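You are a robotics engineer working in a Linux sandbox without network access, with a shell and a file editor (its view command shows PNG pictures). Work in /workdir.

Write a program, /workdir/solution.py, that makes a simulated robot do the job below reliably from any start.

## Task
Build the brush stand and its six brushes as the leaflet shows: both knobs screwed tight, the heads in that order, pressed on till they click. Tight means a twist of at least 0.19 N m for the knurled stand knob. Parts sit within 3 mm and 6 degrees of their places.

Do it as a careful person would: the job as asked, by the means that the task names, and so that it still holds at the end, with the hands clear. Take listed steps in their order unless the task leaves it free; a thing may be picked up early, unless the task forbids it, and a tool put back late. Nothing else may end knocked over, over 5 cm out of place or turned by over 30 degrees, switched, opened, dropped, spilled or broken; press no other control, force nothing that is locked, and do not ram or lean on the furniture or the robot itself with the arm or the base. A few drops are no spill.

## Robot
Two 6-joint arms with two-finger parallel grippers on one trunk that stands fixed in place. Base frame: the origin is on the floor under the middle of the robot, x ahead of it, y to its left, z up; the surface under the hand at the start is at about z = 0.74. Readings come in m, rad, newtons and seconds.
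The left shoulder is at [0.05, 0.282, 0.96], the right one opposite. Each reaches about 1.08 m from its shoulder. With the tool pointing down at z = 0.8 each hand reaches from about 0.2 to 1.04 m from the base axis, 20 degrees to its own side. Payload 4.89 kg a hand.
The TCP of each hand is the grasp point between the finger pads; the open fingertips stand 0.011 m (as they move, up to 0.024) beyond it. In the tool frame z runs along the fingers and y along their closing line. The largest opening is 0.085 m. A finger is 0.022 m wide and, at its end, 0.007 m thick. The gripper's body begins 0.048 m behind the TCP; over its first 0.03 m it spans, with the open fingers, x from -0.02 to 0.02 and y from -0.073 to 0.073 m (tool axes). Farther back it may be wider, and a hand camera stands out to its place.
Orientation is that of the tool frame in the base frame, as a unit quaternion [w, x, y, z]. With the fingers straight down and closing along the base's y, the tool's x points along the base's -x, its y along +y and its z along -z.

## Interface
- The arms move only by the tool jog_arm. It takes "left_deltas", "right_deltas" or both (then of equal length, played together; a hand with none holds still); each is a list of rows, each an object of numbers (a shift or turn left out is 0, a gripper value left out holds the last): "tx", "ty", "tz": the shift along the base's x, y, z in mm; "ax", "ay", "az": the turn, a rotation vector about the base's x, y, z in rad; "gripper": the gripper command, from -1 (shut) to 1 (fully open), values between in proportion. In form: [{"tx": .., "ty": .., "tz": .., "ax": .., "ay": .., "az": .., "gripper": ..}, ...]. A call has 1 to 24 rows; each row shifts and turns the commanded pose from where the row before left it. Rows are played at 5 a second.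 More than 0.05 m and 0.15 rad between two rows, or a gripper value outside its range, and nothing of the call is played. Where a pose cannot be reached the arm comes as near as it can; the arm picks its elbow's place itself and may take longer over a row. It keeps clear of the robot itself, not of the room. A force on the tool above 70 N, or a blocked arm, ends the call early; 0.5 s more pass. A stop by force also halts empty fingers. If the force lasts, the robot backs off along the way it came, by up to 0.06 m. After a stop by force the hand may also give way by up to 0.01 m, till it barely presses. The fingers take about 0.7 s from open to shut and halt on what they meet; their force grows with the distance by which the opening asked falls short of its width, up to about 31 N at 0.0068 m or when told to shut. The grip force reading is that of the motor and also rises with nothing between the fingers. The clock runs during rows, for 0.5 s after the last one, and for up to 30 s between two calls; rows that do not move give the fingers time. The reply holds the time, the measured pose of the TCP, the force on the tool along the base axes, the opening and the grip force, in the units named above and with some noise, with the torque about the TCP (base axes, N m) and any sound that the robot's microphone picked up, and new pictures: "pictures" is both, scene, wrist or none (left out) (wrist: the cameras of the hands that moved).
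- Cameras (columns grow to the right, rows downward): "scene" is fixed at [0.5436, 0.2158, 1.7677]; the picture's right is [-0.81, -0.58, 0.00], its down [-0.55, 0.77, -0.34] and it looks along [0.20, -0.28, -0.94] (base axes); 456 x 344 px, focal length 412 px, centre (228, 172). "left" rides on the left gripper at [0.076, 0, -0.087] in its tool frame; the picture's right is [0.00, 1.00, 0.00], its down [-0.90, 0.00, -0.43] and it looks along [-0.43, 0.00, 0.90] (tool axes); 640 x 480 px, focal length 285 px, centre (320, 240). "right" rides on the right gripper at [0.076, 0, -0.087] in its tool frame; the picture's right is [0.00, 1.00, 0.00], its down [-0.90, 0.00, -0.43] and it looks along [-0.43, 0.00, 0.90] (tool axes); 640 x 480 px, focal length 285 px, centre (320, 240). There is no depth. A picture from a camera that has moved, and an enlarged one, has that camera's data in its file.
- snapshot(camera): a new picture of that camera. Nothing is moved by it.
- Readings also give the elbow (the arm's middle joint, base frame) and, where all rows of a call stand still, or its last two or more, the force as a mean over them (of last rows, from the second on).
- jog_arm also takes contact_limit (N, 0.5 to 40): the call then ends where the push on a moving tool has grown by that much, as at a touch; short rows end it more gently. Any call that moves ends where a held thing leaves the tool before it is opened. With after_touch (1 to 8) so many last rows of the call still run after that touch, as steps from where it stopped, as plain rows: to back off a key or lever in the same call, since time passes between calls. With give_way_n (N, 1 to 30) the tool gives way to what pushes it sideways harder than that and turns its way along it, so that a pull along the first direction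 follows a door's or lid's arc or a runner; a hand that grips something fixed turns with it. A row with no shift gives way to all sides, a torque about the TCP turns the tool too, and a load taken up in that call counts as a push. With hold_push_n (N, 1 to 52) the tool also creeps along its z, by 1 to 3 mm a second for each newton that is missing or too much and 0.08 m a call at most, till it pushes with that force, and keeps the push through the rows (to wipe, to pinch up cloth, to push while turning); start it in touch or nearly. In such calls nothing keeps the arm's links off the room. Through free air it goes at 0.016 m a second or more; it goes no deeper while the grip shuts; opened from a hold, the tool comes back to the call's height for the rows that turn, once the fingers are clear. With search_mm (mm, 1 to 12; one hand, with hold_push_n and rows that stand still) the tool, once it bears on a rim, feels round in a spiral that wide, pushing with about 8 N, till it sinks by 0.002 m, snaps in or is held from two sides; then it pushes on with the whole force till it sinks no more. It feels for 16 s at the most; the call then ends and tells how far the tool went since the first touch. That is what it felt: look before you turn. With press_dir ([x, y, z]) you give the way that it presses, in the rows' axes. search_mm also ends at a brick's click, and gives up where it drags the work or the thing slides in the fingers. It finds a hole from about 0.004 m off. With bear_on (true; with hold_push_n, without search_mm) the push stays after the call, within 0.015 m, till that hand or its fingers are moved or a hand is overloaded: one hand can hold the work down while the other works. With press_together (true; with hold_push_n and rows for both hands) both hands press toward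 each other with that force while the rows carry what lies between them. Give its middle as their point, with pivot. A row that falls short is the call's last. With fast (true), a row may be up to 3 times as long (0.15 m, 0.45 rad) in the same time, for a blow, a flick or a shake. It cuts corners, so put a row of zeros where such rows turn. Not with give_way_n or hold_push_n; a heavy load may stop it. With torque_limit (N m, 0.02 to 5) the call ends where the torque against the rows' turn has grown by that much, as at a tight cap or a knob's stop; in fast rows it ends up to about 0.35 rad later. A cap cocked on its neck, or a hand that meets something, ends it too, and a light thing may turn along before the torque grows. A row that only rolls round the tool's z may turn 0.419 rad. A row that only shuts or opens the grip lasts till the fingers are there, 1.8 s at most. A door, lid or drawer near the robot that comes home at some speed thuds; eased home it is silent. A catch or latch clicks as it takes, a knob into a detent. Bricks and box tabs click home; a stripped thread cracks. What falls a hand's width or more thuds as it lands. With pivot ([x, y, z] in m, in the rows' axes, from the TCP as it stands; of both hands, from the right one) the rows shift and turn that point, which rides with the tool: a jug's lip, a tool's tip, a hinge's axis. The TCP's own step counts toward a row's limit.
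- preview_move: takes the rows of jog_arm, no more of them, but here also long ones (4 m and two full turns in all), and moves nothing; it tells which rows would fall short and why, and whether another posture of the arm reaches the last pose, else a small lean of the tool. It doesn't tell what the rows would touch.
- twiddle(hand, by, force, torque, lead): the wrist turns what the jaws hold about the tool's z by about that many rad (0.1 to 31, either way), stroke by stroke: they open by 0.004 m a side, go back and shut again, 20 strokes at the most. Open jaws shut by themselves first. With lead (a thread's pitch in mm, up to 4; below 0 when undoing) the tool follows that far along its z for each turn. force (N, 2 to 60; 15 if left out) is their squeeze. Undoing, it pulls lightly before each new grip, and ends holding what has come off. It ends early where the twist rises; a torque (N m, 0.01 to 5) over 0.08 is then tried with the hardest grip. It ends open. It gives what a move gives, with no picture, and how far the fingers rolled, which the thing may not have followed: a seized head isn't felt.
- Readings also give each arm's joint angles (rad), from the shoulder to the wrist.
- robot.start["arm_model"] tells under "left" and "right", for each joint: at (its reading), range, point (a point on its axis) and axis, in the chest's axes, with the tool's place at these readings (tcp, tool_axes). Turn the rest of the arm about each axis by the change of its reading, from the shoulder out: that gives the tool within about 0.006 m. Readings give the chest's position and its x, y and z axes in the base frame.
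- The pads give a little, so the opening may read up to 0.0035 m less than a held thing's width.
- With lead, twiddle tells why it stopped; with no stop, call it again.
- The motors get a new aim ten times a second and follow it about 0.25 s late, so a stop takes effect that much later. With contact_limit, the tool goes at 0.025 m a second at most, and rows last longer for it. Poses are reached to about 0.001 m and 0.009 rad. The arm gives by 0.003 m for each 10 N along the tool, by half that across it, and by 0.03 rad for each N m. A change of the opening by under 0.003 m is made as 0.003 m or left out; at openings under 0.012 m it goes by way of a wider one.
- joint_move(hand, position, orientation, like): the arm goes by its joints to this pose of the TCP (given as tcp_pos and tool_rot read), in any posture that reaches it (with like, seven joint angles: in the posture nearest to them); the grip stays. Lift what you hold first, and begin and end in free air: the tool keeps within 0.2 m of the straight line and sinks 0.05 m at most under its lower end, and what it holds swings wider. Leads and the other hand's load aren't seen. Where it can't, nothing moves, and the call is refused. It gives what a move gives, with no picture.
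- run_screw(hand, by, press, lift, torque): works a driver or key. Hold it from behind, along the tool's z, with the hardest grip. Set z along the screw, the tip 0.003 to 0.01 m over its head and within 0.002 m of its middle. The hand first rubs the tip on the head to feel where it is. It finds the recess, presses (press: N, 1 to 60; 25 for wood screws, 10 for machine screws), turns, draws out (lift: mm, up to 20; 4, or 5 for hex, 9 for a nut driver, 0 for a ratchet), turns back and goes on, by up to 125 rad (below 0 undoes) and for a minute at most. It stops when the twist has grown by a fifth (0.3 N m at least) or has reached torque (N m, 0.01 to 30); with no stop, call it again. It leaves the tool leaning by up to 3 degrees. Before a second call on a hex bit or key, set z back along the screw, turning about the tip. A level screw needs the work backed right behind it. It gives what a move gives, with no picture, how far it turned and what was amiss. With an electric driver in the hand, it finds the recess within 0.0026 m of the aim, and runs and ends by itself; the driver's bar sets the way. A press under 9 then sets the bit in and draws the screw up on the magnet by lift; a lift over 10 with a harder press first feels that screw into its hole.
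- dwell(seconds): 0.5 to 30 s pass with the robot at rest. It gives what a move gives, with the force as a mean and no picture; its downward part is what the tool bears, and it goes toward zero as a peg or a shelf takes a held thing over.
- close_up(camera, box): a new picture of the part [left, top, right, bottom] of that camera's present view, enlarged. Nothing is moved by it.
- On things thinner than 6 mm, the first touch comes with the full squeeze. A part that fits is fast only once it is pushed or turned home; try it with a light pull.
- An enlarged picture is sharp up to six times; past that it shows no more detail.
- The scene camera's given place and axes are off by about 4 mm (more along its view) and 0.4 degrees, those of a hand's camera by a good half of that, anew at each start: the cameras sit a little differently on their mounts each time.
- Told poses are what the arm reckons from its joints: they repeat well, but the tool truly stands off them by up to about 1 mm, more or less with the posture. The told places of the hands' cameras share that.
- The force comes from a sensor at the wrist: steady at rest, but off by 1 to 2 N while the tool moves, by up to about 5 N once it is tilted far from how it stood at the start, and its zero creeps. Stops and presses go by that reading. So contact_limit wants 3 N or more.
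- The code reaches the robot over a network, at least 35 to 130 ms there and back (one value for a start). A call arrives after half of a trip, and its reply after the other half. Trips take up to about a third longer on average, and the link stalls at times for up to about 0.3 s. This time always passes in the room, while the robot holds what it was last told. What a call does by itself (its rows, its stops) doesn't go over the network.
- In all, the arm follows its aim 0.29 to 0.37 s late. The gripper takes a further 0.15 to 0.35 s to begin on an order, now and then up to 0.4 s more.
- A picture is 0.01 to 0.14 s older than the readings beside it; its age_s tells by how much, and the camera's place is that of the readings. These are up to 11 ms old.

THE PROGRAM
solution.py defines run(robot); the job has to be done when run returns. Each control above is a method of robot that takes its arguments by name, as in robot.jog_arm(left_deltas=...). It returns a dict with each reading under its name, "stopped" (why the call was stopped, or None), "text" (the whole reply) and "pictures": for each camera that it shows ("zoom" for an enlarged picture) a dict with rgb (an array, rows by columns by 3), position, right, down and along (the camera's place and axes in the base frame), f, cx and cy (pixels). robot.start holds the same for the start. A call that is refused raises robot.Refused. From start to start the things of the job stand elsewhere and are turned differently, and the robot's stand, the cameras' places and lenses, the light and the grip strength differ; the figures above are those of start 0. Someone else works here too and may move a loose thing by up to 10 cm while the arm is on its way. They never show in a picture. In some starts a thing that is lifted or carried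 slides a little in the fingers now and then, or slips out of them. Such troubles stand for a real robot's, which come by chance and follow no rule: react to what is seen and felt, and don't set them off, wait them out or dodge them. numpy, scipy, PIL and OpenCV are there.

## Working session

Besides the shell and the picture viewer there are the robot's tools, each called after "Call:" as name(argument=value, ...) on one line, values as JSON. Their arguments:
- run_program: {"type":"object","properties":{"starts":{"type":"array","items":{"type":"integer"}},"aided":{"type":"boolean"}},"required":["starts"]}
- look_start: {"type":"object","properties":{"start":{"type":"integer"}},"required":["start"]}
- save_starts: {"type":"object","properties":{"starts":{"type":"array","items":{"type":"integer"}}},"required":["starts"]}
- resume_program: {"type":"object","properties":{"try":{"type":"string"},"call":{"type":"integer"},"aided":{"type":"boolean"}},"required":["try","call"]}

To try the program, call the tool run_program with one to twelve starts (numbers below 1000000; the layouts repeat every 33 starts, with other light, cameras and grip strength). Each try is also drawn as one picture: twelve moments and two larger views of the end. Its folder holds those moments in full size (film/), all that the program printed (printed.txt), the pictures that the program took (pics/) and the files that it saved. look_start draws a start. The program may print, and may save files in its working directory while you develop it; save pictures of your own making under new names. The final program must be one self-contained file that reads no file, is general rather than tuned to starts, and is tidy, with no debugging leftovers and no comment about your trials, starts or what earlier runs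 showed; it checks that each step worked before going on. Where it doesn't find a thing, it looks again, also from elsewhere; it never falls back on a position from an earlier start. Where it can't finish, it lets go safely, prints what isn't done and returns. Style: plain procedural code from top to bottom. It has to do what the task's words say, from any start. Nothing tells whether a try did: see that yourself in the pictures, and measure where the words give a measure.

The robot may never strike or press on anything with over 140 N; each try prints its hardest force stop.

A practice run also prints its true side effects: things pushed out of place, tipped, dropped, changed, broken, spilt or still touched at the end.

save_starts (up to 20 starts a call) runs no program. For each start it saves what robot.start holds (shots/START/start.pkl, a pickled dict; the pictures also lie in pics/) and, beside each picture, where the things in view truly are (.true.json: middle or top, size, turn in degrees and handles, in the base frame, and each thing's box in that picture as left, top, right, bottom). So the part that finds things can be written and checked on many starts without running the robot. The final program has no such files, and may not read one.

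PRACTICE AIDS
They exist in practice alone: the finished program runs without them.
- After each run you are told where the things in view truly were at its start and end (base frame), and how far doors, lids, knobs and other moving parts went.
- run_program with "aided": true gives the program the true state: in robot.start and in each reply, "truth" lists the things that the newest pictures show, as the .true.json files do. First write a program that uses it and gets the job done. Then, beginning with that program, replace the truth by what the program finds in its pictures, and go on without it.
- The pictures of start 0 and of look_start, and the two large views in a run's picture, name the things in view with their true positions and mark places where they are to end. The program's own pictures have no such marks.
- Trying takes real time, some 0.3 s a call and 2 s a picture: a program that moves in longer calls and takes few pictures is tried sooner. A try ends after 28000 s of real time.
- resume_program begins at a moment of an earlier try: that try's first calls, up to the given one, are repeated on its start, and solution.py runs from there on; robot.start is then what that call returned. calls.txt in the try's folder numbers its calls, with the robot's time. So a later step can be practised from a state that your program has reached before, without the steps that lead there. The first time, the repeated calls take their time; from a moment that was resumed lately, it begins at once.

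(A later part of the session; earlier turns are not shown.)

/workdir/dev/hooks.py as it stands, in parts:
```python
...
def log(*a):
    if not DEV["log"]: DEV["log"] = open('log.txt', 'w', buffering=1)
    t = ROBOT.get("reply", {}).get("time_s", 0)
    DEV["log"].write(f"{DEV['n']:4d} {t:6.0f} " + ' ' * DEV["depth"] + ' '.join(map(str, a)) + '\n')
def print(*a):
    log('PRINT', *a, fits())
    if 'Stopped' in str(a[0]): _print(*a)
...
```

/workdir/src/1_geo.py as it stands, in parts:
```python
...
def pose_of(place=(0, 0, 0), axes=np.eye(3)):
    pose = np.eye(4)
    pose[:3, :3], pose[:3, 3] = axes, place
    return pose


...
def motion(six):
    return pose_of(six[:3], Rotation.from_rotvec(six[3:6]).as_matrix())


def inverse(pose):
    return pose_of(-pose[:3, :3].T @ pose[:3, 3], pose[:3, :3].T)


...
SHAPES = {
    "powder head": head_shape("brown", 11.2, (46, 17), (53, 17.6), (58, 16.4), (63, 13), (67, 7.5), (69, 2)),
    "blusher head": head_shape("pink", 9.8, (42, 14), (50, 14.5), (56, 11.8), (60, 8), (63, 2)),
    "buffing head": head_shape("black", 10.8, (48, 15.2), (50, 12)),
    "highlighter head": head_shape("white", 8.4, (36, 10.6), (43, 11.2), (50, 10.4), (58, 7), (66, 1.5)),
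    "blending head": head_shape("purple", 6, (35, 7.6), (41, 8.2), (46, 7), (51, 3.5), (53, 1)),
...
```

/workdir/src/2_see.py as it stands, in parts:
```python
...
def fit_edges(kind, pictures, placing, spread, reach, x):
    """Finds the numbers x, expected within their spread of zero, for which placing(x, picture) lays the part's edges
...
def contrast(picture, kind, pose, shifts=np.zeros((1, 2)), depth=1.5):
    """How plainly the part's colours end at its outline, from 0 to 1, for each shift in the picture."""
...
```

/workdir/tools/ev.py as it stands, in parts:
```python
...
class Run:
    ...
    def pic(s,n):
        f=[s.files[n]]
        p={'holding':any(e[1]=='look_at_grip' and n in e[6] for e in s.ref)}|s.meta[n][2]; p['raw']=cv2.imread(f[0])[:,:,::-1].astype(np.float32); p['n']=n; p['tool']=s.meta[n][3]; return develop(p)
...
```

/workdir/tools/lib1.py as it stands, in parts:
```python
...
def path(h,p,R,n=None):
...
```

View /workdir/v/m.png

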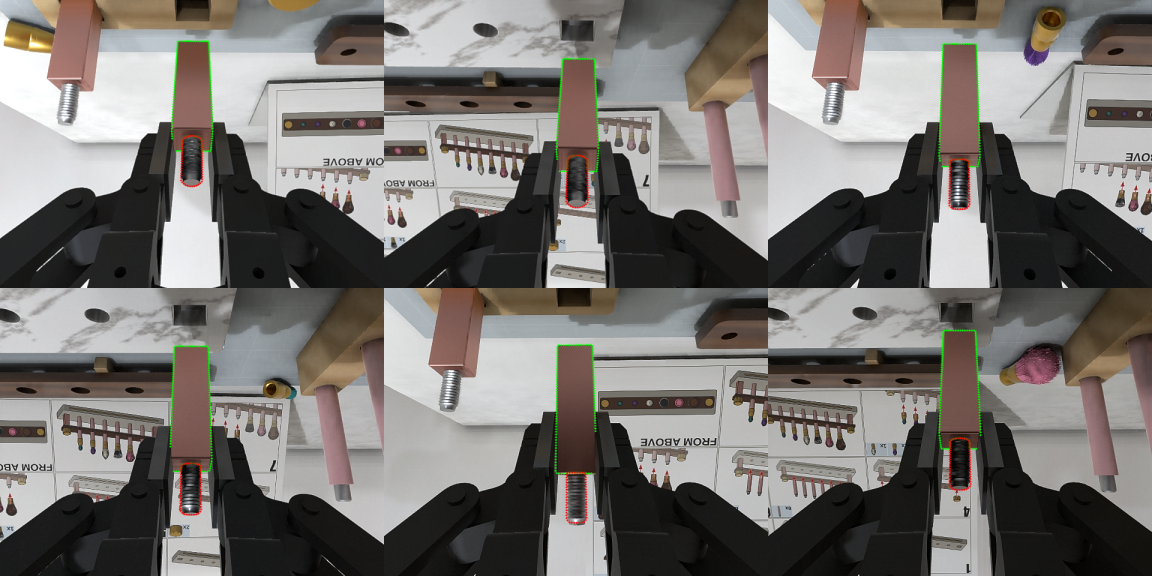

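```bash
cd /workdir; nproc; cat > /tmp/t2.py <<'P'
exec(open('/workdir/tools/ev.py').read().split("if __name__")[0])
from multiprocessing import Pool
import os
def job(run):
    r=Run(run); out=[]; first=None
    for i,e in enumerate(r.ref):
        if e[1] in('grasp','last_look'): cnt=0; g=None
        if e[1]!='look_at_grip' or not any(x[1] in('grasp','last_look') for x in r.ref[:i]): continue
        cnt+=1
        if cnt>2: continue
        p=r.pic(e[6][0]); T=p['tool']; kind=e[2]
        # undo the coarse slip of the logged fit
        l=[l for l in open(f'/workdir/runs/{run}/log.txt') if int(l[:4] if l[:4].strip().isdigit() else 0)==e[6][0] and ' grip ' in l]
        if not l: continue
        import re
        d=np.array(list(map(float,re.findall(r'\[([-\d. ]*)\]',l[0])[0].split()))); before=pose_of(e[4][:3,3]-d,e[3][:3,:3])
        if g is None: g=inverse(T)@before
        before=T@g
        pivot=e[8][0]
        x=fit_edges(kind,[p],lambda x,pic:inverse(pic['camera'])@pivot@motion(x)@inverse(pivot)@before,[5,.5,5,.002,.15,.002],3,np.zeros(6))
        q=pivot@motion(x)@inverse(pivot)@before
        dq=(q[:3,3]-before[:3,3])@before[:3,:3][:,[2]]; side=np.cross(T[:3,1],before[:3,2])
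        out.append((run,e[6][0],kind,cnt,float((q[:3,3]-before[:3,3])@side),float(dq[0]),np.degrees(x[4]),contrast(p,kind,before,depth=.7)[0],contrast(p,kind,q,depth=.7)[0],T@g,g))
    return out
runs=[os.path.basename(d) for d in sorted(glob.glob('/workdir/runs/03[04]_*')) if not d.endswith('start1')]
with Pool(4) as P: R=sum(P.map(job,runs),[])
pickle.dump(R,open('/workdir/dev/held.pk','wb'))
for kind in SHAPES:
    for c in (1,2):
        A=np.array([r[4:9] for r in R if r[2]==kind and r[3]==c])
        if len(A): print(kind[:8],c,len(A),'med',np.median(A,0),'p90dev',np.percentile(abs(A-np.median(A,0)),90,0)[:3])
P
time python3 /tmp/t2.py
```

```text
2
powder h 1 23 med [0.08 0.49 0.06 0.36 0.61] p90dev [0.93 0.7  2.97]
powder h 2 16 med [ 1.06  1.24 -0.13  0.22  0.62] p90dev [1.25 0.78 4.18]
blusher  1 22 med [0.09 0.88 1.04 0.21 0.57] p90dev [2.59 2.34 2.78]
blusher  2 15 med [1.72 1.81 1.13 0.04 0.58] p90dev [1.65 0.95 3.87]
buffing  1 18 med [0.33 0.84 1.01 0.22 0.63] p90dev [1.82 1.25 2.66]
buffing  2 16 med [1.32 1.33 0.07 0.31 0.61] p90dev [1.46 1.36 2.77]
highligh 1 18 med [0.82 0.9  0.55 0.36 0.52] p90dev [1.96 0.92 2.81]
highligh 2 15 med [2.12 1.91 0.21 0.17 0.5 ] p90dev [1.5  0.68 3.82]
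blending 1 23 med [1.35 0.65 0.57 0.58 0.74] p90dev [2.52 1.71 2.74]
blending 2 13 med [1.8  1.94 1.65 0.42 0.68] p90dev [1.03 0.94 1.68]
conceale 1 20 med [0.16 0.7  0.65 0.51 0.77] p90dev [1.79 0.93 2.56]
conceale 2 13 med [1.69 2.06 1.59 0.4  0.78] p90dev [1.54 0.99 1.88]
knob 1 52 med [-1.18  0.95 -2.03  0.53  0.75] p90dev [1.41 2.44 5.54]
knob 2 32 med [-1.28  1.18 -2.97  0.53  0.81] p90dev [0.89 0.46 3.14]
handle 1 90 med [ 3.56 -2.33 -2.33  0.79  0.93] p90dev [4.63 3.36 4.22]
handle 2 90 med [0.45 0.19 2.82 0.83 0.96] p90dev [3.37 2.53 2.71]
post 1 43 med [ 0.69 -0.32  2.04  0.54  0.88] p90dev [2.35 1.55 4.9 ]
post 2 40 med [ 0.48 -0.31  2.8   0.6   0.86] p90dev [2.19 1.04 4.98]
rail 1 16 med [0.13 0.09 0.13 0.23 0.3 ] p90dev [0.65 0.55 0.36]
rail 2 16 med [0.09 0.12 0.09 0.22 0.34] p90dev [0.71 0.57 0.36]
real	0m16.703s
user	0m31.114s
sys	0m1.123s
```

```bash
cd /workdir; ls; wc -l src/*; ls runs 2>/dev/null | tail -20; cat tools/build.sh
```

```text
dev
pics
runs
shots
solution.py
src
start0
tools
v
  176 src/1_geo.py
  251 src/2_see.py
  230 src/3_move.py
  246 src/4_find.py
  187 src/5_plan.py
  259 src/6_handle.py
  159 src/7_build.py
 1508 total
030_start21
030_start24
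030_start5
030_start7
030_start9
031_start15
032_start15
033_start15
034_start1
034_start33
034_start35
034_start36
034_start37
034_start39
034_start41
034_start43
034_start46
034_start53
034_start59
034_start65
#!/bin/bash
# build.sh [dev|final]   |  build.sh resume RUN CALL
cd /workdir
case "${1:-dev}" in
 final) cat src/[0-9]_*.py > solution.py;;
 dev) cat src/[0-9]_*.py dev/hooks.py $2 > solution.py;;
 resume) cat src/[0-9]_*.py dev/hooks.py $4 > solution.py; python3 - "$2" "$3" <<'P'
import sys,pickle,base64
f=open(f'/workdir/runs/{sys.argv[1]}/events.pk','rb')
while True:
    e=pickle.load(f)
    if e[0]=='state' and e[1]==int(sys.argv[2]): break
s=open('/workdir/solution.py').read().replace('#RESUME','RESUME = %r'%base64.b64encode(pickle.dumps(e[1:])))
open('/workdir/solution.py','w').write(s); print('resume at',e[1],e[3],e[4])
P
;;
esac
python3 -m pyflakes solution.py 2>/dev/null | head; python3 -c "import ast;ast.parse(open('/workdir/solution.py').read())"
```

```bash
cd /workdir; cat src/1_geo.py src/2_see.py
```

```text
"""Builds the make-up brush stand: posts, rail, knobs, handles, heads.

Lengths are in mm. Places are given in the stand's frame, whose origin is the middle of the marble base's top;
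each hand measures that frame with its own camera. A pose is a 4 x 4 matrix. A part's z runs from the end that
goes down to the end that goes up, and its origin is the middle of the lower end.
"""
import functools
import itertools

import cv2
import numpy as np
from scipy.spatial.transform import Rotation

X, Y, Z = np.eye(3)
SIDE = {"left": 1, "right": -1}

# The kit.
HEADS = ["powder head", "blusher head", "buffing head", "highlighter head", "blending head", "concealer head"]
POST_HOLES = [155.0, -155.0]
HANDLE_HOLES = [110.0, 66.0, 22.0, -22.0, -66.0, -110.0]
HOLE_FLOOR, RAIL_SEAT, RAIL_TOP, STUD_TOP, HEAD_SEAT, SPIGOT_TOP = -10.0, 45.0, 53.0, 63.0, 85.0, 95.0
TIGHT, THREAD_PITCH = 0.27, 1.25

# For each kind: the height of its lower end where it meets what takes it, and the height below which it is in.
FITS = {"post": (0, -6), "rail": (STUD_TOP, RAIL_SEAT + 3.5), "knob": (STUD_TOP, STUD_TOP - 1.5), "handle": (RAIL_TOP, -5)}
FITS |= {kind: (SPIGOT_TOP, SPIGOT_TOP - 3.5) for kind in HEADS}

# Ways to hold a part for fitting it: the tool's tilts from the part's axis, best first, and the heights on that axis
# at which the fingers cross it. Heads that flare are held by the straight end of the ferrule.
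GRIPS = {"post": ((45, 55, 35, 65), (42,)), "rail": ((40, 25, 10), (4,)), "knob": ((0,), (18,)),
         "handle": ((45, 55, 65, 35), (87,))}
GRIPS |= {kind: ((82, 72, 62, 55), (2, -1) if kind in HEADS[:4] else (7, 3, 11, -1)) for kind in HEADS}

# The work place: heights, and boxes as (middle x, middle y, half x, half y, corner radius, top).
TABLE, MAT = -38.0, -20.0
MAT_BOX = (-30, 0, 171, 370, 0, MAT)
BASE_BOX = (0, 0, 37.5, 175, 0, 0)
RAIL_BOX = (0, 0, 18, 170, 0, RAIL_TOP)
FIXTURES = [MAT_BOX, BASE_BOX, (70, -280, 18, 51, 0, -7), (9, 250, 77, 14, 0, 12), (9, 310, 77, 14, 0, 12),
            (105, 88, 30, 6, 0, -10), (105, -88, 30, 6, 0, -10)]
FIXTURES += [(-123, y, 0, 0, 4.5, -9) for y in np.linspace(-172.5, 172.5, 6)]
RACKED = [("rail", (105, 0, -10))] + [("post", (70, y, MAT)) for y in (-252, -308)]
RACKED += [("handle", (x, y, MAT)) for x in (-50, 10, 70) for y in (250, 310)]
WORK_AREA = (-10, 0, 260, 540, 0, TABLE)
LEAFLET_FOOT, LEAFLET_HALF_WIDTH = 180, 270

# Colours beside the marble's white: hue, its tolerance, least and most saturation, least and most brightness.
COLOURS = {
    "gold": (42, 13, 0.48, 1.1, 0.15, 9), "brown": (20, 10, 0.3, 0.7, 0.06, 0.6), "pink": (340, 13, 0.3, 0.65, 0.2, 9),
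    "purple": (268, 22, 0.3, 1.1, 0.08, 9), "teal": (175, 22, 0.3, 1.1, 0.08, 9), "black": (0, 999, -1, 0.28, -1, 0.36),
    "white": (0, 999, -1, 0.18, 0.36, 9), "rose": (0, 19, 0.12, 0.36, 0.25, 9), "copper": (11, 13, 0.26, 0.66, 0.2, 9),
    "steel": (0, 999, -1, 0.16, 0.2, 9), "walnut": (21, 13, 0.12, 0.8, 0.1, 0.78), "marble": (0, 999, -1, 0.4, 0.42, 9),
}
LYING_SPREAD = [6, 6, 10, 0.14, 0.14, 0.15]
BRISTLES = ("brown", "pink", "black", "white", "purple", "teal")

# The robot: the camera on the tool, and the arm's base, links and wrist.
CAMERA_PLACE = np.array([76.0, 0.0, -87.0])
CAMERA_AXES = np.array([[0, -0.9025, -0.4307], [1, 0, 0], [0, -0.4307, 0.9025]])
ARM_BASE, UPPER_ARM, FOREARM, ARM_OFFSET, WRIST, TOOL = (60, 420, 960), 425, 392, 134, 100, 242
MOST_ROLL = 2.95

# Views for the left hand, mirrored for the right, as (x, y, heading, tilt).
CALIBRATION_VIEWS = [(0, 70, 0, -15), (0, 100, 70, 10), (0, 110, 20, 35), (0, 0, 0, 30), (0, -110, -15, 35),
                     (0, -40, -60, 25), (0, 40, -90, 0), (0, 60, -140, 0)]
SURVEY_VIEWS = [(40, 90, -80, 10), (-130, 110, 0, -10), (-110, 330, 0, 0), (120, 280, 0, 5), (30, 400, 80, 0)]


def unit(vector):
    return vector / np.linalg.norm(vector, axis=-1, keepdims=True)


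def pose_of(place=(0, 0, 0), axes=np.eye(3)):
    pose = np.eye(4)
    pose[:3, :3], pose[:3, 3] = axes, place
    return pose


def turn(axis, degrees):
    return Rotation.from_rotvec(np.radians(degrees) * np.asarray(axis, float)).as_matrix()


def motion(six):
    return pose_of(six[:3], Rotation.from_rotvec(six[3:6]).as_matrix())


def inverse(pose):
    return pose_of(-pose[:3, :3].T @ pose[:3, 3], pose[:3, :3].T)


def moved(pose, points):
    return np.asarray(points, float) @ pose[:3, :3].T + pose[:3, 3]


def shifted(pose, shift):
    return pose_of(pose[:3, 3] + shift, pose[:3, :3])


def leaning(heading, lean):
    """Axes whose z leans from straight up toward the heading and whose y stays level."""
    return turn(Z, heading) @ turn(Y, lean)


def pointing(heading, tilt):
    """Tool axes whose z tilts from straight down toward the heading, with the camera behind."""
    return leaning(heading, 180 - tilt)


def round_body(*profile):
    angles = np.linspace(0, 2 * np.pi, 48, endpoint=False)
    return np.array([(r * np.cos(a), r * np.sin(a), z) for z, r in profile for a in angles])


def box_body(half_x, half_y, *heights):
    return np.array(list(itertools.product((-half_x, half_x), (-half_y, half_y), heights)), float)


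def shape_of(colours, pieces, holes, height, width):
    """A shape: the colours it is known by, its convex pieces with their colours, its holes with the side they face,
    the height of its first colour's middle, and the width at which it is held."""
    corners = np.vstack([points for _, points in pieces or holes])
    return {"colours": colours, "pieces": pieces, "holes": holes, "middle": height, "width": width, "corners": corners,
            "size": np.ptp(corners, axis=0).max()}


def head_shape(colour, flare, *bristles):
    pieces = [("gold", round_body((0, 7.9), (13, 7.9))), ("gold", round_body((13, 7.9), (28, flare))),
              (colour, round_body((28, flare), *bristles))]
    return shape_of(["gold", colour], pieces, [(-1, round_body((0, 4.45)))], 14, 15.8)


def row_of_holes(for_handles, for_posts):
    return [(1, for_handles + y * Y) for y in HANDLE_HOLES] + [(1, for_posts + y * Y) for y in POST_HOLES]


SHAPES = {
    "powder head": head_shape("brown", 11.2, (46, 17), (53, 17.6), (58, 16.4), (63, 13), (67, 7.5), (69, 2)),
    "blusher head": head_shape("pink", 9.8, (42, 14), (50, 14.5), (56, 11.8), (60, 8), (63, 2)),
    "buffing head": head_shape("black", 10.8, (48, 15.2), (50, 12)),
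    "highlighter head": head_shape("white", 8.4, (36, 10.6), (43, 11.2), (50, 10.4), (58, 7), (66, 1.5)),
    "blending head": head_shape("purple", 6, (35, 7.6), (41, 8.2), (46, 7), (51, 3.5), (53, 1)),
    "concealer head": head_shape("teal", 5.5, (34, 6.4), (39, 6.1), (42, 4.5), (45, 1)),
    "knob": shape_of(["gold"], [("gold", round_body((0, 11.9), (1, 12.75), (17, 12.75), (18, 11.9)))], [], 9, 25.5),
    "handle": shape_of(["rose"], [("rose", round_body((0, 3.5), (1.3, 4.8), (36, 7), (95.3, 7), (96, 6.4))),
                                  ("steel", round_body((96, 4.4), (104, 4.4), (105, 3.5)))], [], 55, 13.5),
    "post": shape_of(["copper"], [("copper", np.vstack([box_body(8, 7.6, 0, 54.8), box_body(7.6, 8, 0, 54.8)])),
                                  ("steel", round_body((55, 3.9), (72, 3.9), (73, 2.9)))], [], 28, 16),
    "stud": shape_of(["steel"], [("steel", round_body((0, 3.9), (9, 3.9), (10, 2.9)))], [], 5, 7.8),
    "rail": shape_of(["walnut"], [("walnut", box_body(18, 170, 0, 8))],
                     row_of_holes(round_body((8, 7.5)), round_body((8, 4.5))), 4, 36),
    "base": shape_of(["marble"], [], row_of_holes(round_body((0, 5.85)), box_body(8.5, 8.5, 0)), 0, 75),
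}


def middle(kind, pose):
    return moved(pose, SHAPES[kind]["middle"] * Z)


def resting(kind, spot, axes):
    """The pose of a part that has its middle at the spot."""
    return pose_of(spot - SHAPES[kind]["middle"] * axes[:, 2], axes)


def fingertip(opening):
    """How far the fingertips stand beyond the TCP."""
    return np.sqrt(57.5 ** 2 - (opening / 2 - 5.5) ** 2) - 33


def gripper_boxes(opening):
    """The hand as boxes (low corner, high corner) in tool axes."""
    tip, pad = fingertip(opening), opening / 2
    finger = np.array([[(-11, pad, tip - 6), (11, pad + 6.5, tip)], [(-11, pad, tip - 38), (11, pad + 13, tip - 6)],
                       [(-14, pad + 6, tip - 60), (14, pad + 33, tip - 38)], [(-20, pad / 2, -97), (20, 66 + pad / 4, tip - 60)]])
    body = [[(-20, -40, -97), (20, 40, -48)], [(-38, -38, -160), (38, 38, -97)], [(-55, -25, -122), (-30, 25, -80)],
            [(63, -25, -117), (95, 25, -82)], [(-42, -42, -285), (42, 42, -160)]]
    return np.vstack([finger, np.sort(finger * (1, -1, 1), axis=1), body])


# ---------------------------------------------------------------- Seeing

def colour_map(picture, colour):
    """How well each pixel has the colour, from 0 to 1."""
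    if colour not in picture["maps"]:
        hue, saturation, value = cv2.split(picture["hsv"])
        usual, tolerance, pale, rich, dark, bright = COLOURS[colour]
        if colour == "gold":
            # Its reflections are as pale as the wooden racks, but yellower.
            pale = pale - 0.045 * np.clip(hue - 36, 0, 4)
        margins = [(tolerance - abs((hue - usual + 180) % 360 - 180)) / 6, (saturation - pale) / 0.08,
                   (rich - saturation) / 0.08, (value - dark) / 0.08, (bright - value) / 0.12]
        match = np.clip(0.5 + np.min(margins, axis=0), 0, 1)
        if colour == "white":
            # White bristles differ from the table by their dark streaks.
            streaks = cv2.morphologyEx(value, cv2.MORPH_BLACKHAT, np.ones((7, 7))) > 0.04 * value + 0.008
            streaked = np.clip(5 * cv2.GaussianBlur(streaks.astype(np.float32), (0, 0), 3) - 0.5, 0, 1)
            match = cv2.morphologyEx(match * streaked, cv2.MORPH_CLOSE, np.ones((15, 15)))
        picture["maps"][colour] = match
    return picture["maps"][colour]


def sample(image, pixels):
    grid = (pixels - 0.5).astype(np.float32).reshape(-1, pixels.shape[-2], 2)
    values = cv2.remap(image, grid, None, cv2.INTER_LINEAR, borderMode=cv2.BORDER_REPLICATE)
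    return values.reshape(pixels.shape[:-1] + image.shape[2:])


def project(picture, points):
    """Pixels of points given in the camera's axes."""
    return picture["centre"] + picture["f"] * points[..., :2] / np.maximum(points[..., 2:], 1)


def in_view(picture, points):
    """Which of the points, in the camera's axes, are in the picture and not behind the hand's own fingers."""
    pixels = project(picture, points)
    seen = (points[:, 2] > 20) & np.all((pixels > 3) & (pixels < np.array(picture["rgb"].shape[1::-1]) - 3), axis=1)
    rays = points[seen] @ CAMERA_AXES.T + 1e-9
    boxes = gripper_boxes(picture["opening"])[:9] + (0, 0, 0)
    ends = np.sort((boxes[:, :, None] - CAMERA_PLACE) / rays, axis=1)
    enter, leave = ends[:, 0].max(axis=2), ends[:, 1].min(axis=2)
    seen[seen] = ~np.any((enter < leave) & (enter > 0) & (enter < 0.97), axis=0)
    return seen


def hull_samples(picture, placing, corners):
    """Points round a convex body's outline, their outward directions in the picture, and the outline's sides."""
    pixels = project(picture, moved(placing, corners))
    ring = cv2.convexHull(pixels.astype(np.float32), returnPoints=False)[:, 0]
    ring = np.append(ring, ring[0])
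    sides = np.diff(pixels[ring], axis=0) + 1e-9
    outward = unit(sides[:, ::-1] * (1, -1))
    walked = np.append(0, np.cumsum(np.linalg.norm(sides, axis=1)))
    count = int(np.clip(walked[-1] * np.linalg.norm(placing[:3, 3]) / picture["f"] / 1.2, 16, 200))
    stops = (np.arange(count) + 0.5) * walked[-1] / count
    points = np.column_stack([np.interp(stops, walked, corners[ring, k]) for k in range(3)])
    return points, outward[np.searchsorted(walked, stops) - 1], (outward, np.sum(outward * pixels[ring[:-1]], axis=1))


def outline(picture, kind, placing):
    """The edges that a part so placed before the camera shows, as (colour, points, directions away from it)."""
    shape, eye = SHAPES[kind], inverse(placing)[:3, 3]
    hulls = [hull_samples(picture, placing, corners) for _, corners in shape["pieces"]]
    colours = [colour for colour, _ in shape["pieces"]]
    remote = [max(corners[:, 2].min() - eye[2], eye[2] - corners[:, 2].max()) for _, corners in shape["pieces"]]
    edges = {}
    for i, (points, outward, _) in enumerate(hulls):
        beyond = project(picture, moved(placing, points)) + outward
        keep = np.ones(len(points), bool)
        for j, (_, _, (sides, limits)) in enumerate(hulls):
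            covered = np.all(beyond @ sides.T < limits, axis=1)
            if j != i and (remote[j] < remote[i] or colours[j] == colours[i]):
                keep &= ~covered
            elif j != i:
                edges.setdefault(colours[j], []).append((points[covered], -outward[covered]))
        edges.setdefault(colours[i], []).append((points[keep], outward[keep]))
    for side, corners in shape["holes"]:
        if side * unit(eye - corners[0])[2] > 0.12:
            points, outward, _ = hull_samples(picture, placing, corners)
            edges.setdefault(shape["colours"][0], []).append((points, -outward))
    shown = []
    for colour, lots in edges.items():
        points, outward = map(np.vstack, zip(*lots))
        seen = in_view(picture, moved(placing, points))
        if kind == "handle" and picture["holding"]:
            seen &= points[:, 2] < 60
        elif kind in ("post", "handle") and not picture["holding"]:
            places, covers = moved(picture["camera"] @ placing, points), np.array(FIXTURES + [RAIL_BOX] * (kind == "handle"))
            seen &= np.all((distances(places, covers) > 0) | (places[:, 2:] > covers[:, 5] + 2), axis=1)
        if seen.sum() > 5:
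            shown.append((colour, points[seen], outward[seen]))
    return shown


def edge_offsets(picture, colour, pixels, outward, reach):
    """Per edge point: how many pixels outward the colour's true edge lies, and how plain it is."""
    offsets = np.arange(-16, 17) * max(reach / 11, 0.5)
    along = outward[:, ::-1] * (1, -1)
    grid = pixels[:, None] + offsets[:, None] * outward[:, None]
    match = sample(colour_map(picture, colour), grid)
    shade = np.mean([sample(picture["rgb"], grid + k * along[:, None]) for k in (-1.5, 0, 1.5)], axis=0)
    sums = np.cumsum(match, axis=1)
    step = (2 * sums[:, 4:-4] - match[:, 4:-4] - sums[:, 8:] - sums[:, :-8] + match[:, :-8]) / 4
    change = np.linalg.norm(shade[:, 5:-3] - shade[:, 3:-5], axis=2)
    strength = change * (0.1 + np.maximum(step, 0)) * np.exp(-0.5 * (offsets[4:-4] / max(reach * 0.7, 2)) ** 2) + 1e-6
    near = abs(np.arange(25) - strength.argmax(axis=1)[:, None]) <= 2
    weight = near * strength ** 3
    best = strength.max(axis=1)
    return weight @ offsets[4:-4] / weight.sum(axis=1), best / (best + 0.03)


def fit_edges(kind, pictures, placing, spread, reach, x):
    """Finds the numbers x, expected within their spread of zero, for which placing(x, picture) lays the part's edges
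    on those in the pictures. Edges are sought within reach mm at first, then ever nearer; all may be a little swollen."""
    x, prior = np.append(x, 0), 1 / np.square([*spread, 0.1])
    for span in np.geomspace(reach, 0.4, 9):
        normal, right = np.diag(prior), -x * prior
        for picture in pictures:
            now = placing(x, picture)
            nudged = [placing(x + step, picture) for step in 1e-4 * np.eye(len(x))[:-1]]
            for colour, points, outward in outline(picture, kind, now):
                pixels = project(picture, moved(now, points))
                scale = picture["f"] / np.linalg.norm(moved(now, points), axis=1).mean()
                offset, plain = edge_offsets(picture, colour, pixels + x[-1] * scale * outward, outward, span * scale)
                slopes = [np.sum((project(picture, moved(n, points)) - pixels) * outward, axis=1) / 1e-4 for n in nudged]
                slopes = np.array(slopes + [np.full(len(points), scale)])
                noise = max(0.4 * span * scale, 0.6) + scale * (0.8 if colour in BRISTLES else 0.1)
                weight = plain ** 2 / (noise ** 2 + offset ** 2)
                normal += (slopes * weight) @ slopes.T
                right += (slopes * weight) @ offset
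        x = x + np.linalg.solve(normal, right)
    return x


def contrast(picture, kind, pose, shifts=np.zeros((1, 2)), depth=1.5):
    """How plainly the part's colours end at its outline, from 0 to 1, for each shift in the picture."""
    placing = inverse(picture["camera"]) @ pose
    step = depth * scale_at(picture, middle(kind, pose))
    scores = {}
    for colour, points, outward in outline(picture, kind, placing):
        pixels, match = project(picture, moved(placing, points)) + shifts[:, None], colour_map(picture, colour)
        scores[colour] = np.mean(sample(match, pixels - step * outward) * (1 - sample(match, pixels + step * outward)), axis=1)
    needed = SHAPES[kind]["colours"]
    return np.prod([scores.get(colour, np.zeros(len(shifts))) for colour in needed], axis=0) ** (1 / len(needed))


def best_match(picture, kind, poses, span):
    """Of the poses, each shifted across the view by up to span mm: the best contrast, that pose's number, the shift."""
    steps = np.linspace(-span, span, 13)
    shifts, axes = np.array(list(itertools.product(steps, steps))), picture["camera"][:3, :3]
    best = -1, None, None
    for number, pose in enumerate(poses):
        distance = max((middle(kind, pose) - picture["camera"][:3, 3]) @ axes[:, 2], 20)
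        scores = contrast(picture, kind, pose, shifts * picture["f"] / distance, max(span / 5, 1.5))
        if scores.max() > best[0]:
            best = scores.max(), number, axes[:, :2] @ shifts[scores.argmax()]
    return best


def refine(kind, pose, pictures, spread, pivot=None, span=9):
    """The pose fitted to the pictures, and how plainly the part shows there. The spread says how far it may have
    shifted along and turned about the pivot's axes; it is sought within span mm."""
    pivot = pose_of(middle(kind, pose)) if pivot is None else pivot
    axes = pivot[:3, :3]

    def changed(x):
        return pivot @ motion(x) @ inverse(pivot) @ pose

    freest = 3 + np.argmax(spread[3:])
    turns = [np.eye(6)[freest] * share * spread[freest] for share in (0, -0.7, 0.7, -1.4, 1.4, -2.1, 2.1)]
    normal, right, best = np.diag(1 / np.square(spread[:3])), np.zeros(3), (-1, None)
    for picture in pictures:
        score, number, shift = best_match(picture, kind, map(changed, turns), span)
        ray = unit(middle(kind, pose) + shift - picture["camera"][:3, 3]) @ axes
        across = (np.eye(3) - np.outer(ray, ray)) * (3 * score) ** 4
        normal, right, best = normal + across, right + across @ (shift @ axes), max(best, (score, number))
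    x = turns[best[1]] + np.append(np.linalg.solve(normal, right), np.zeros(3))
    x = fit_edges(kind, pictures, lambda x, picture: inverse(picture["camera"]) @ changed(x), spread, span / 3, x)
    return changed(x), np.mean([contrast(picture, kind, changed(x))[0] for picture in pictures])


def hole_on_top(picture, pose):
    """Evidence that a knob's hole is at the end which its pose calls the top: above zero for, below zero against."""
    facing = unit(picture["camera"][:3, 3] - middle("knob", pose)) @ pose[:3, 2]
    rings = [moved(inverse(picture["camera"]) @ pose, round_body((18 * (facing > 0), radius))) for radius in (2.5, 7)]
    inner, outer = (sample(picture["rgb"], project(picture, ring)) for ring in rings)
    difference = np.percentile(np.linalg.norm(inner - outer, axis=1) / np.linalg.norm(outer + 0.01, axis=1), 60)
    return np.clip(difference - 0.1, -0.1, 0.1) * np.sign(facing) * max(abs(facing) - 0.25, 0)


def scale_at(picture, spot):
    """Pixels to the mm at a spot."""
    return picture["f"] / np.linalg.norm(spot - picture["camera"][:3, 3])


def above_ground(picture, ray, height):
    """The place on a ray from the camera that is so high above the ground."""
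    eye, level = picture["camera"][:3, 3], MAT
    for _ in range(2):
        place = eye + ray * (level + height - eye[2]) / min(ray[2], -0.01)
        level = ground(place)
    return place


def patches(picture, colour):
    """The places of a colour's patches in the work area: the thickest spots of gold, or the middles of others."""
    blur = scale_at(picture, picture["camera"][:3, 3] * (1, 1, 0))
    mask = (cv2.GaussianBlur(colour_map(picture, colour), (0, 0), blur) > 0.5).astype(np.uint8)
    thickness, places = cv2.distanceTransform(mask, cv2.DIST_L2, 5), []
    _, labels, _, middles = cv2.connectedComponentsWithStats(mask)
    while 1.5 < thickness.max() < 999:
        _, radius, _, pixel = cv2.minMaxLoc(thickness)
        label = labels[pixel[::-1]]
        where = pixel if colour == "gold" else middles[label]
        place = above_ground(picture, picture["camera"][:3, :3] @ [*(where - picture["centre"]) / picture["f"], 1], 9)
        scale = scale_at(picture, place)
        cv2.circle(thickness, pixel, int(max(radius + 6 * scale, 15 * scale, 4)), 0, -1)
        if colour != "gold":
            thickness[labels == label] = 0
        if radius > 2.6 * scale and distances(place[None], np.array([WORK_AREA]))[0, 0] <= 0:
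            places.append(place)
    return places


def attitudes(kind):
    """The ways a part may rest: the height of its middle, and its axes for each heading."""
    if kind == "rail":
        return [(8, [turn(Z, heading) for heading in range(0, 180, 3)])]
    upright = [turn(Z, heading) for heading in range(0, 90, 15 if kind == "post" else 90)]
    lying = [leaning(heading, 83 if kind in HEADS else 90) for heading in range(0, 180 if kind == "knob" else 360, 10)]
    return [(SHAPES[kind]["width"] / 2 + (kind in HEADS), lying), (SHAPES[kind]["middle"], upright)]


def recognise(picture, kind, place):
    """The part of that kind which best explains the patch at a place, with how plainly and wholly it shows."""
    shape, eye = SHAPES[kind], picture["camera"][:3, 3]
    part, span = {"kind": kind, "score": 0}, max(9, shape["size"] / 8)
    if colour_map(picture, shape["colours"][-1]).sum() < 60 * scale_at(picture, place) ** 2:
        return part
    for height, choices in attitudes(kind):
        spot = above_ground(picture, place - eye, height)
        score, number, shift = best_match(picture, kind, [resting(kind, spot, axes) for axes in choices], span)
        if score > 0.25:
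            pose = resting(kind, above_ground(picture, spot + shift - eye, height), choices[number])
            pose, score = refine(kind, pose, [picture], [5, 5, 0.4, 0.03, 0.03, 0.06], span=span)
            score *= in_view(picture, moved(inverse(picture["camera"]) @ pose, shape["corners"])).mean()
            if score > part["score"]:
                part.update(pose=pose, score=score)
    return part
```

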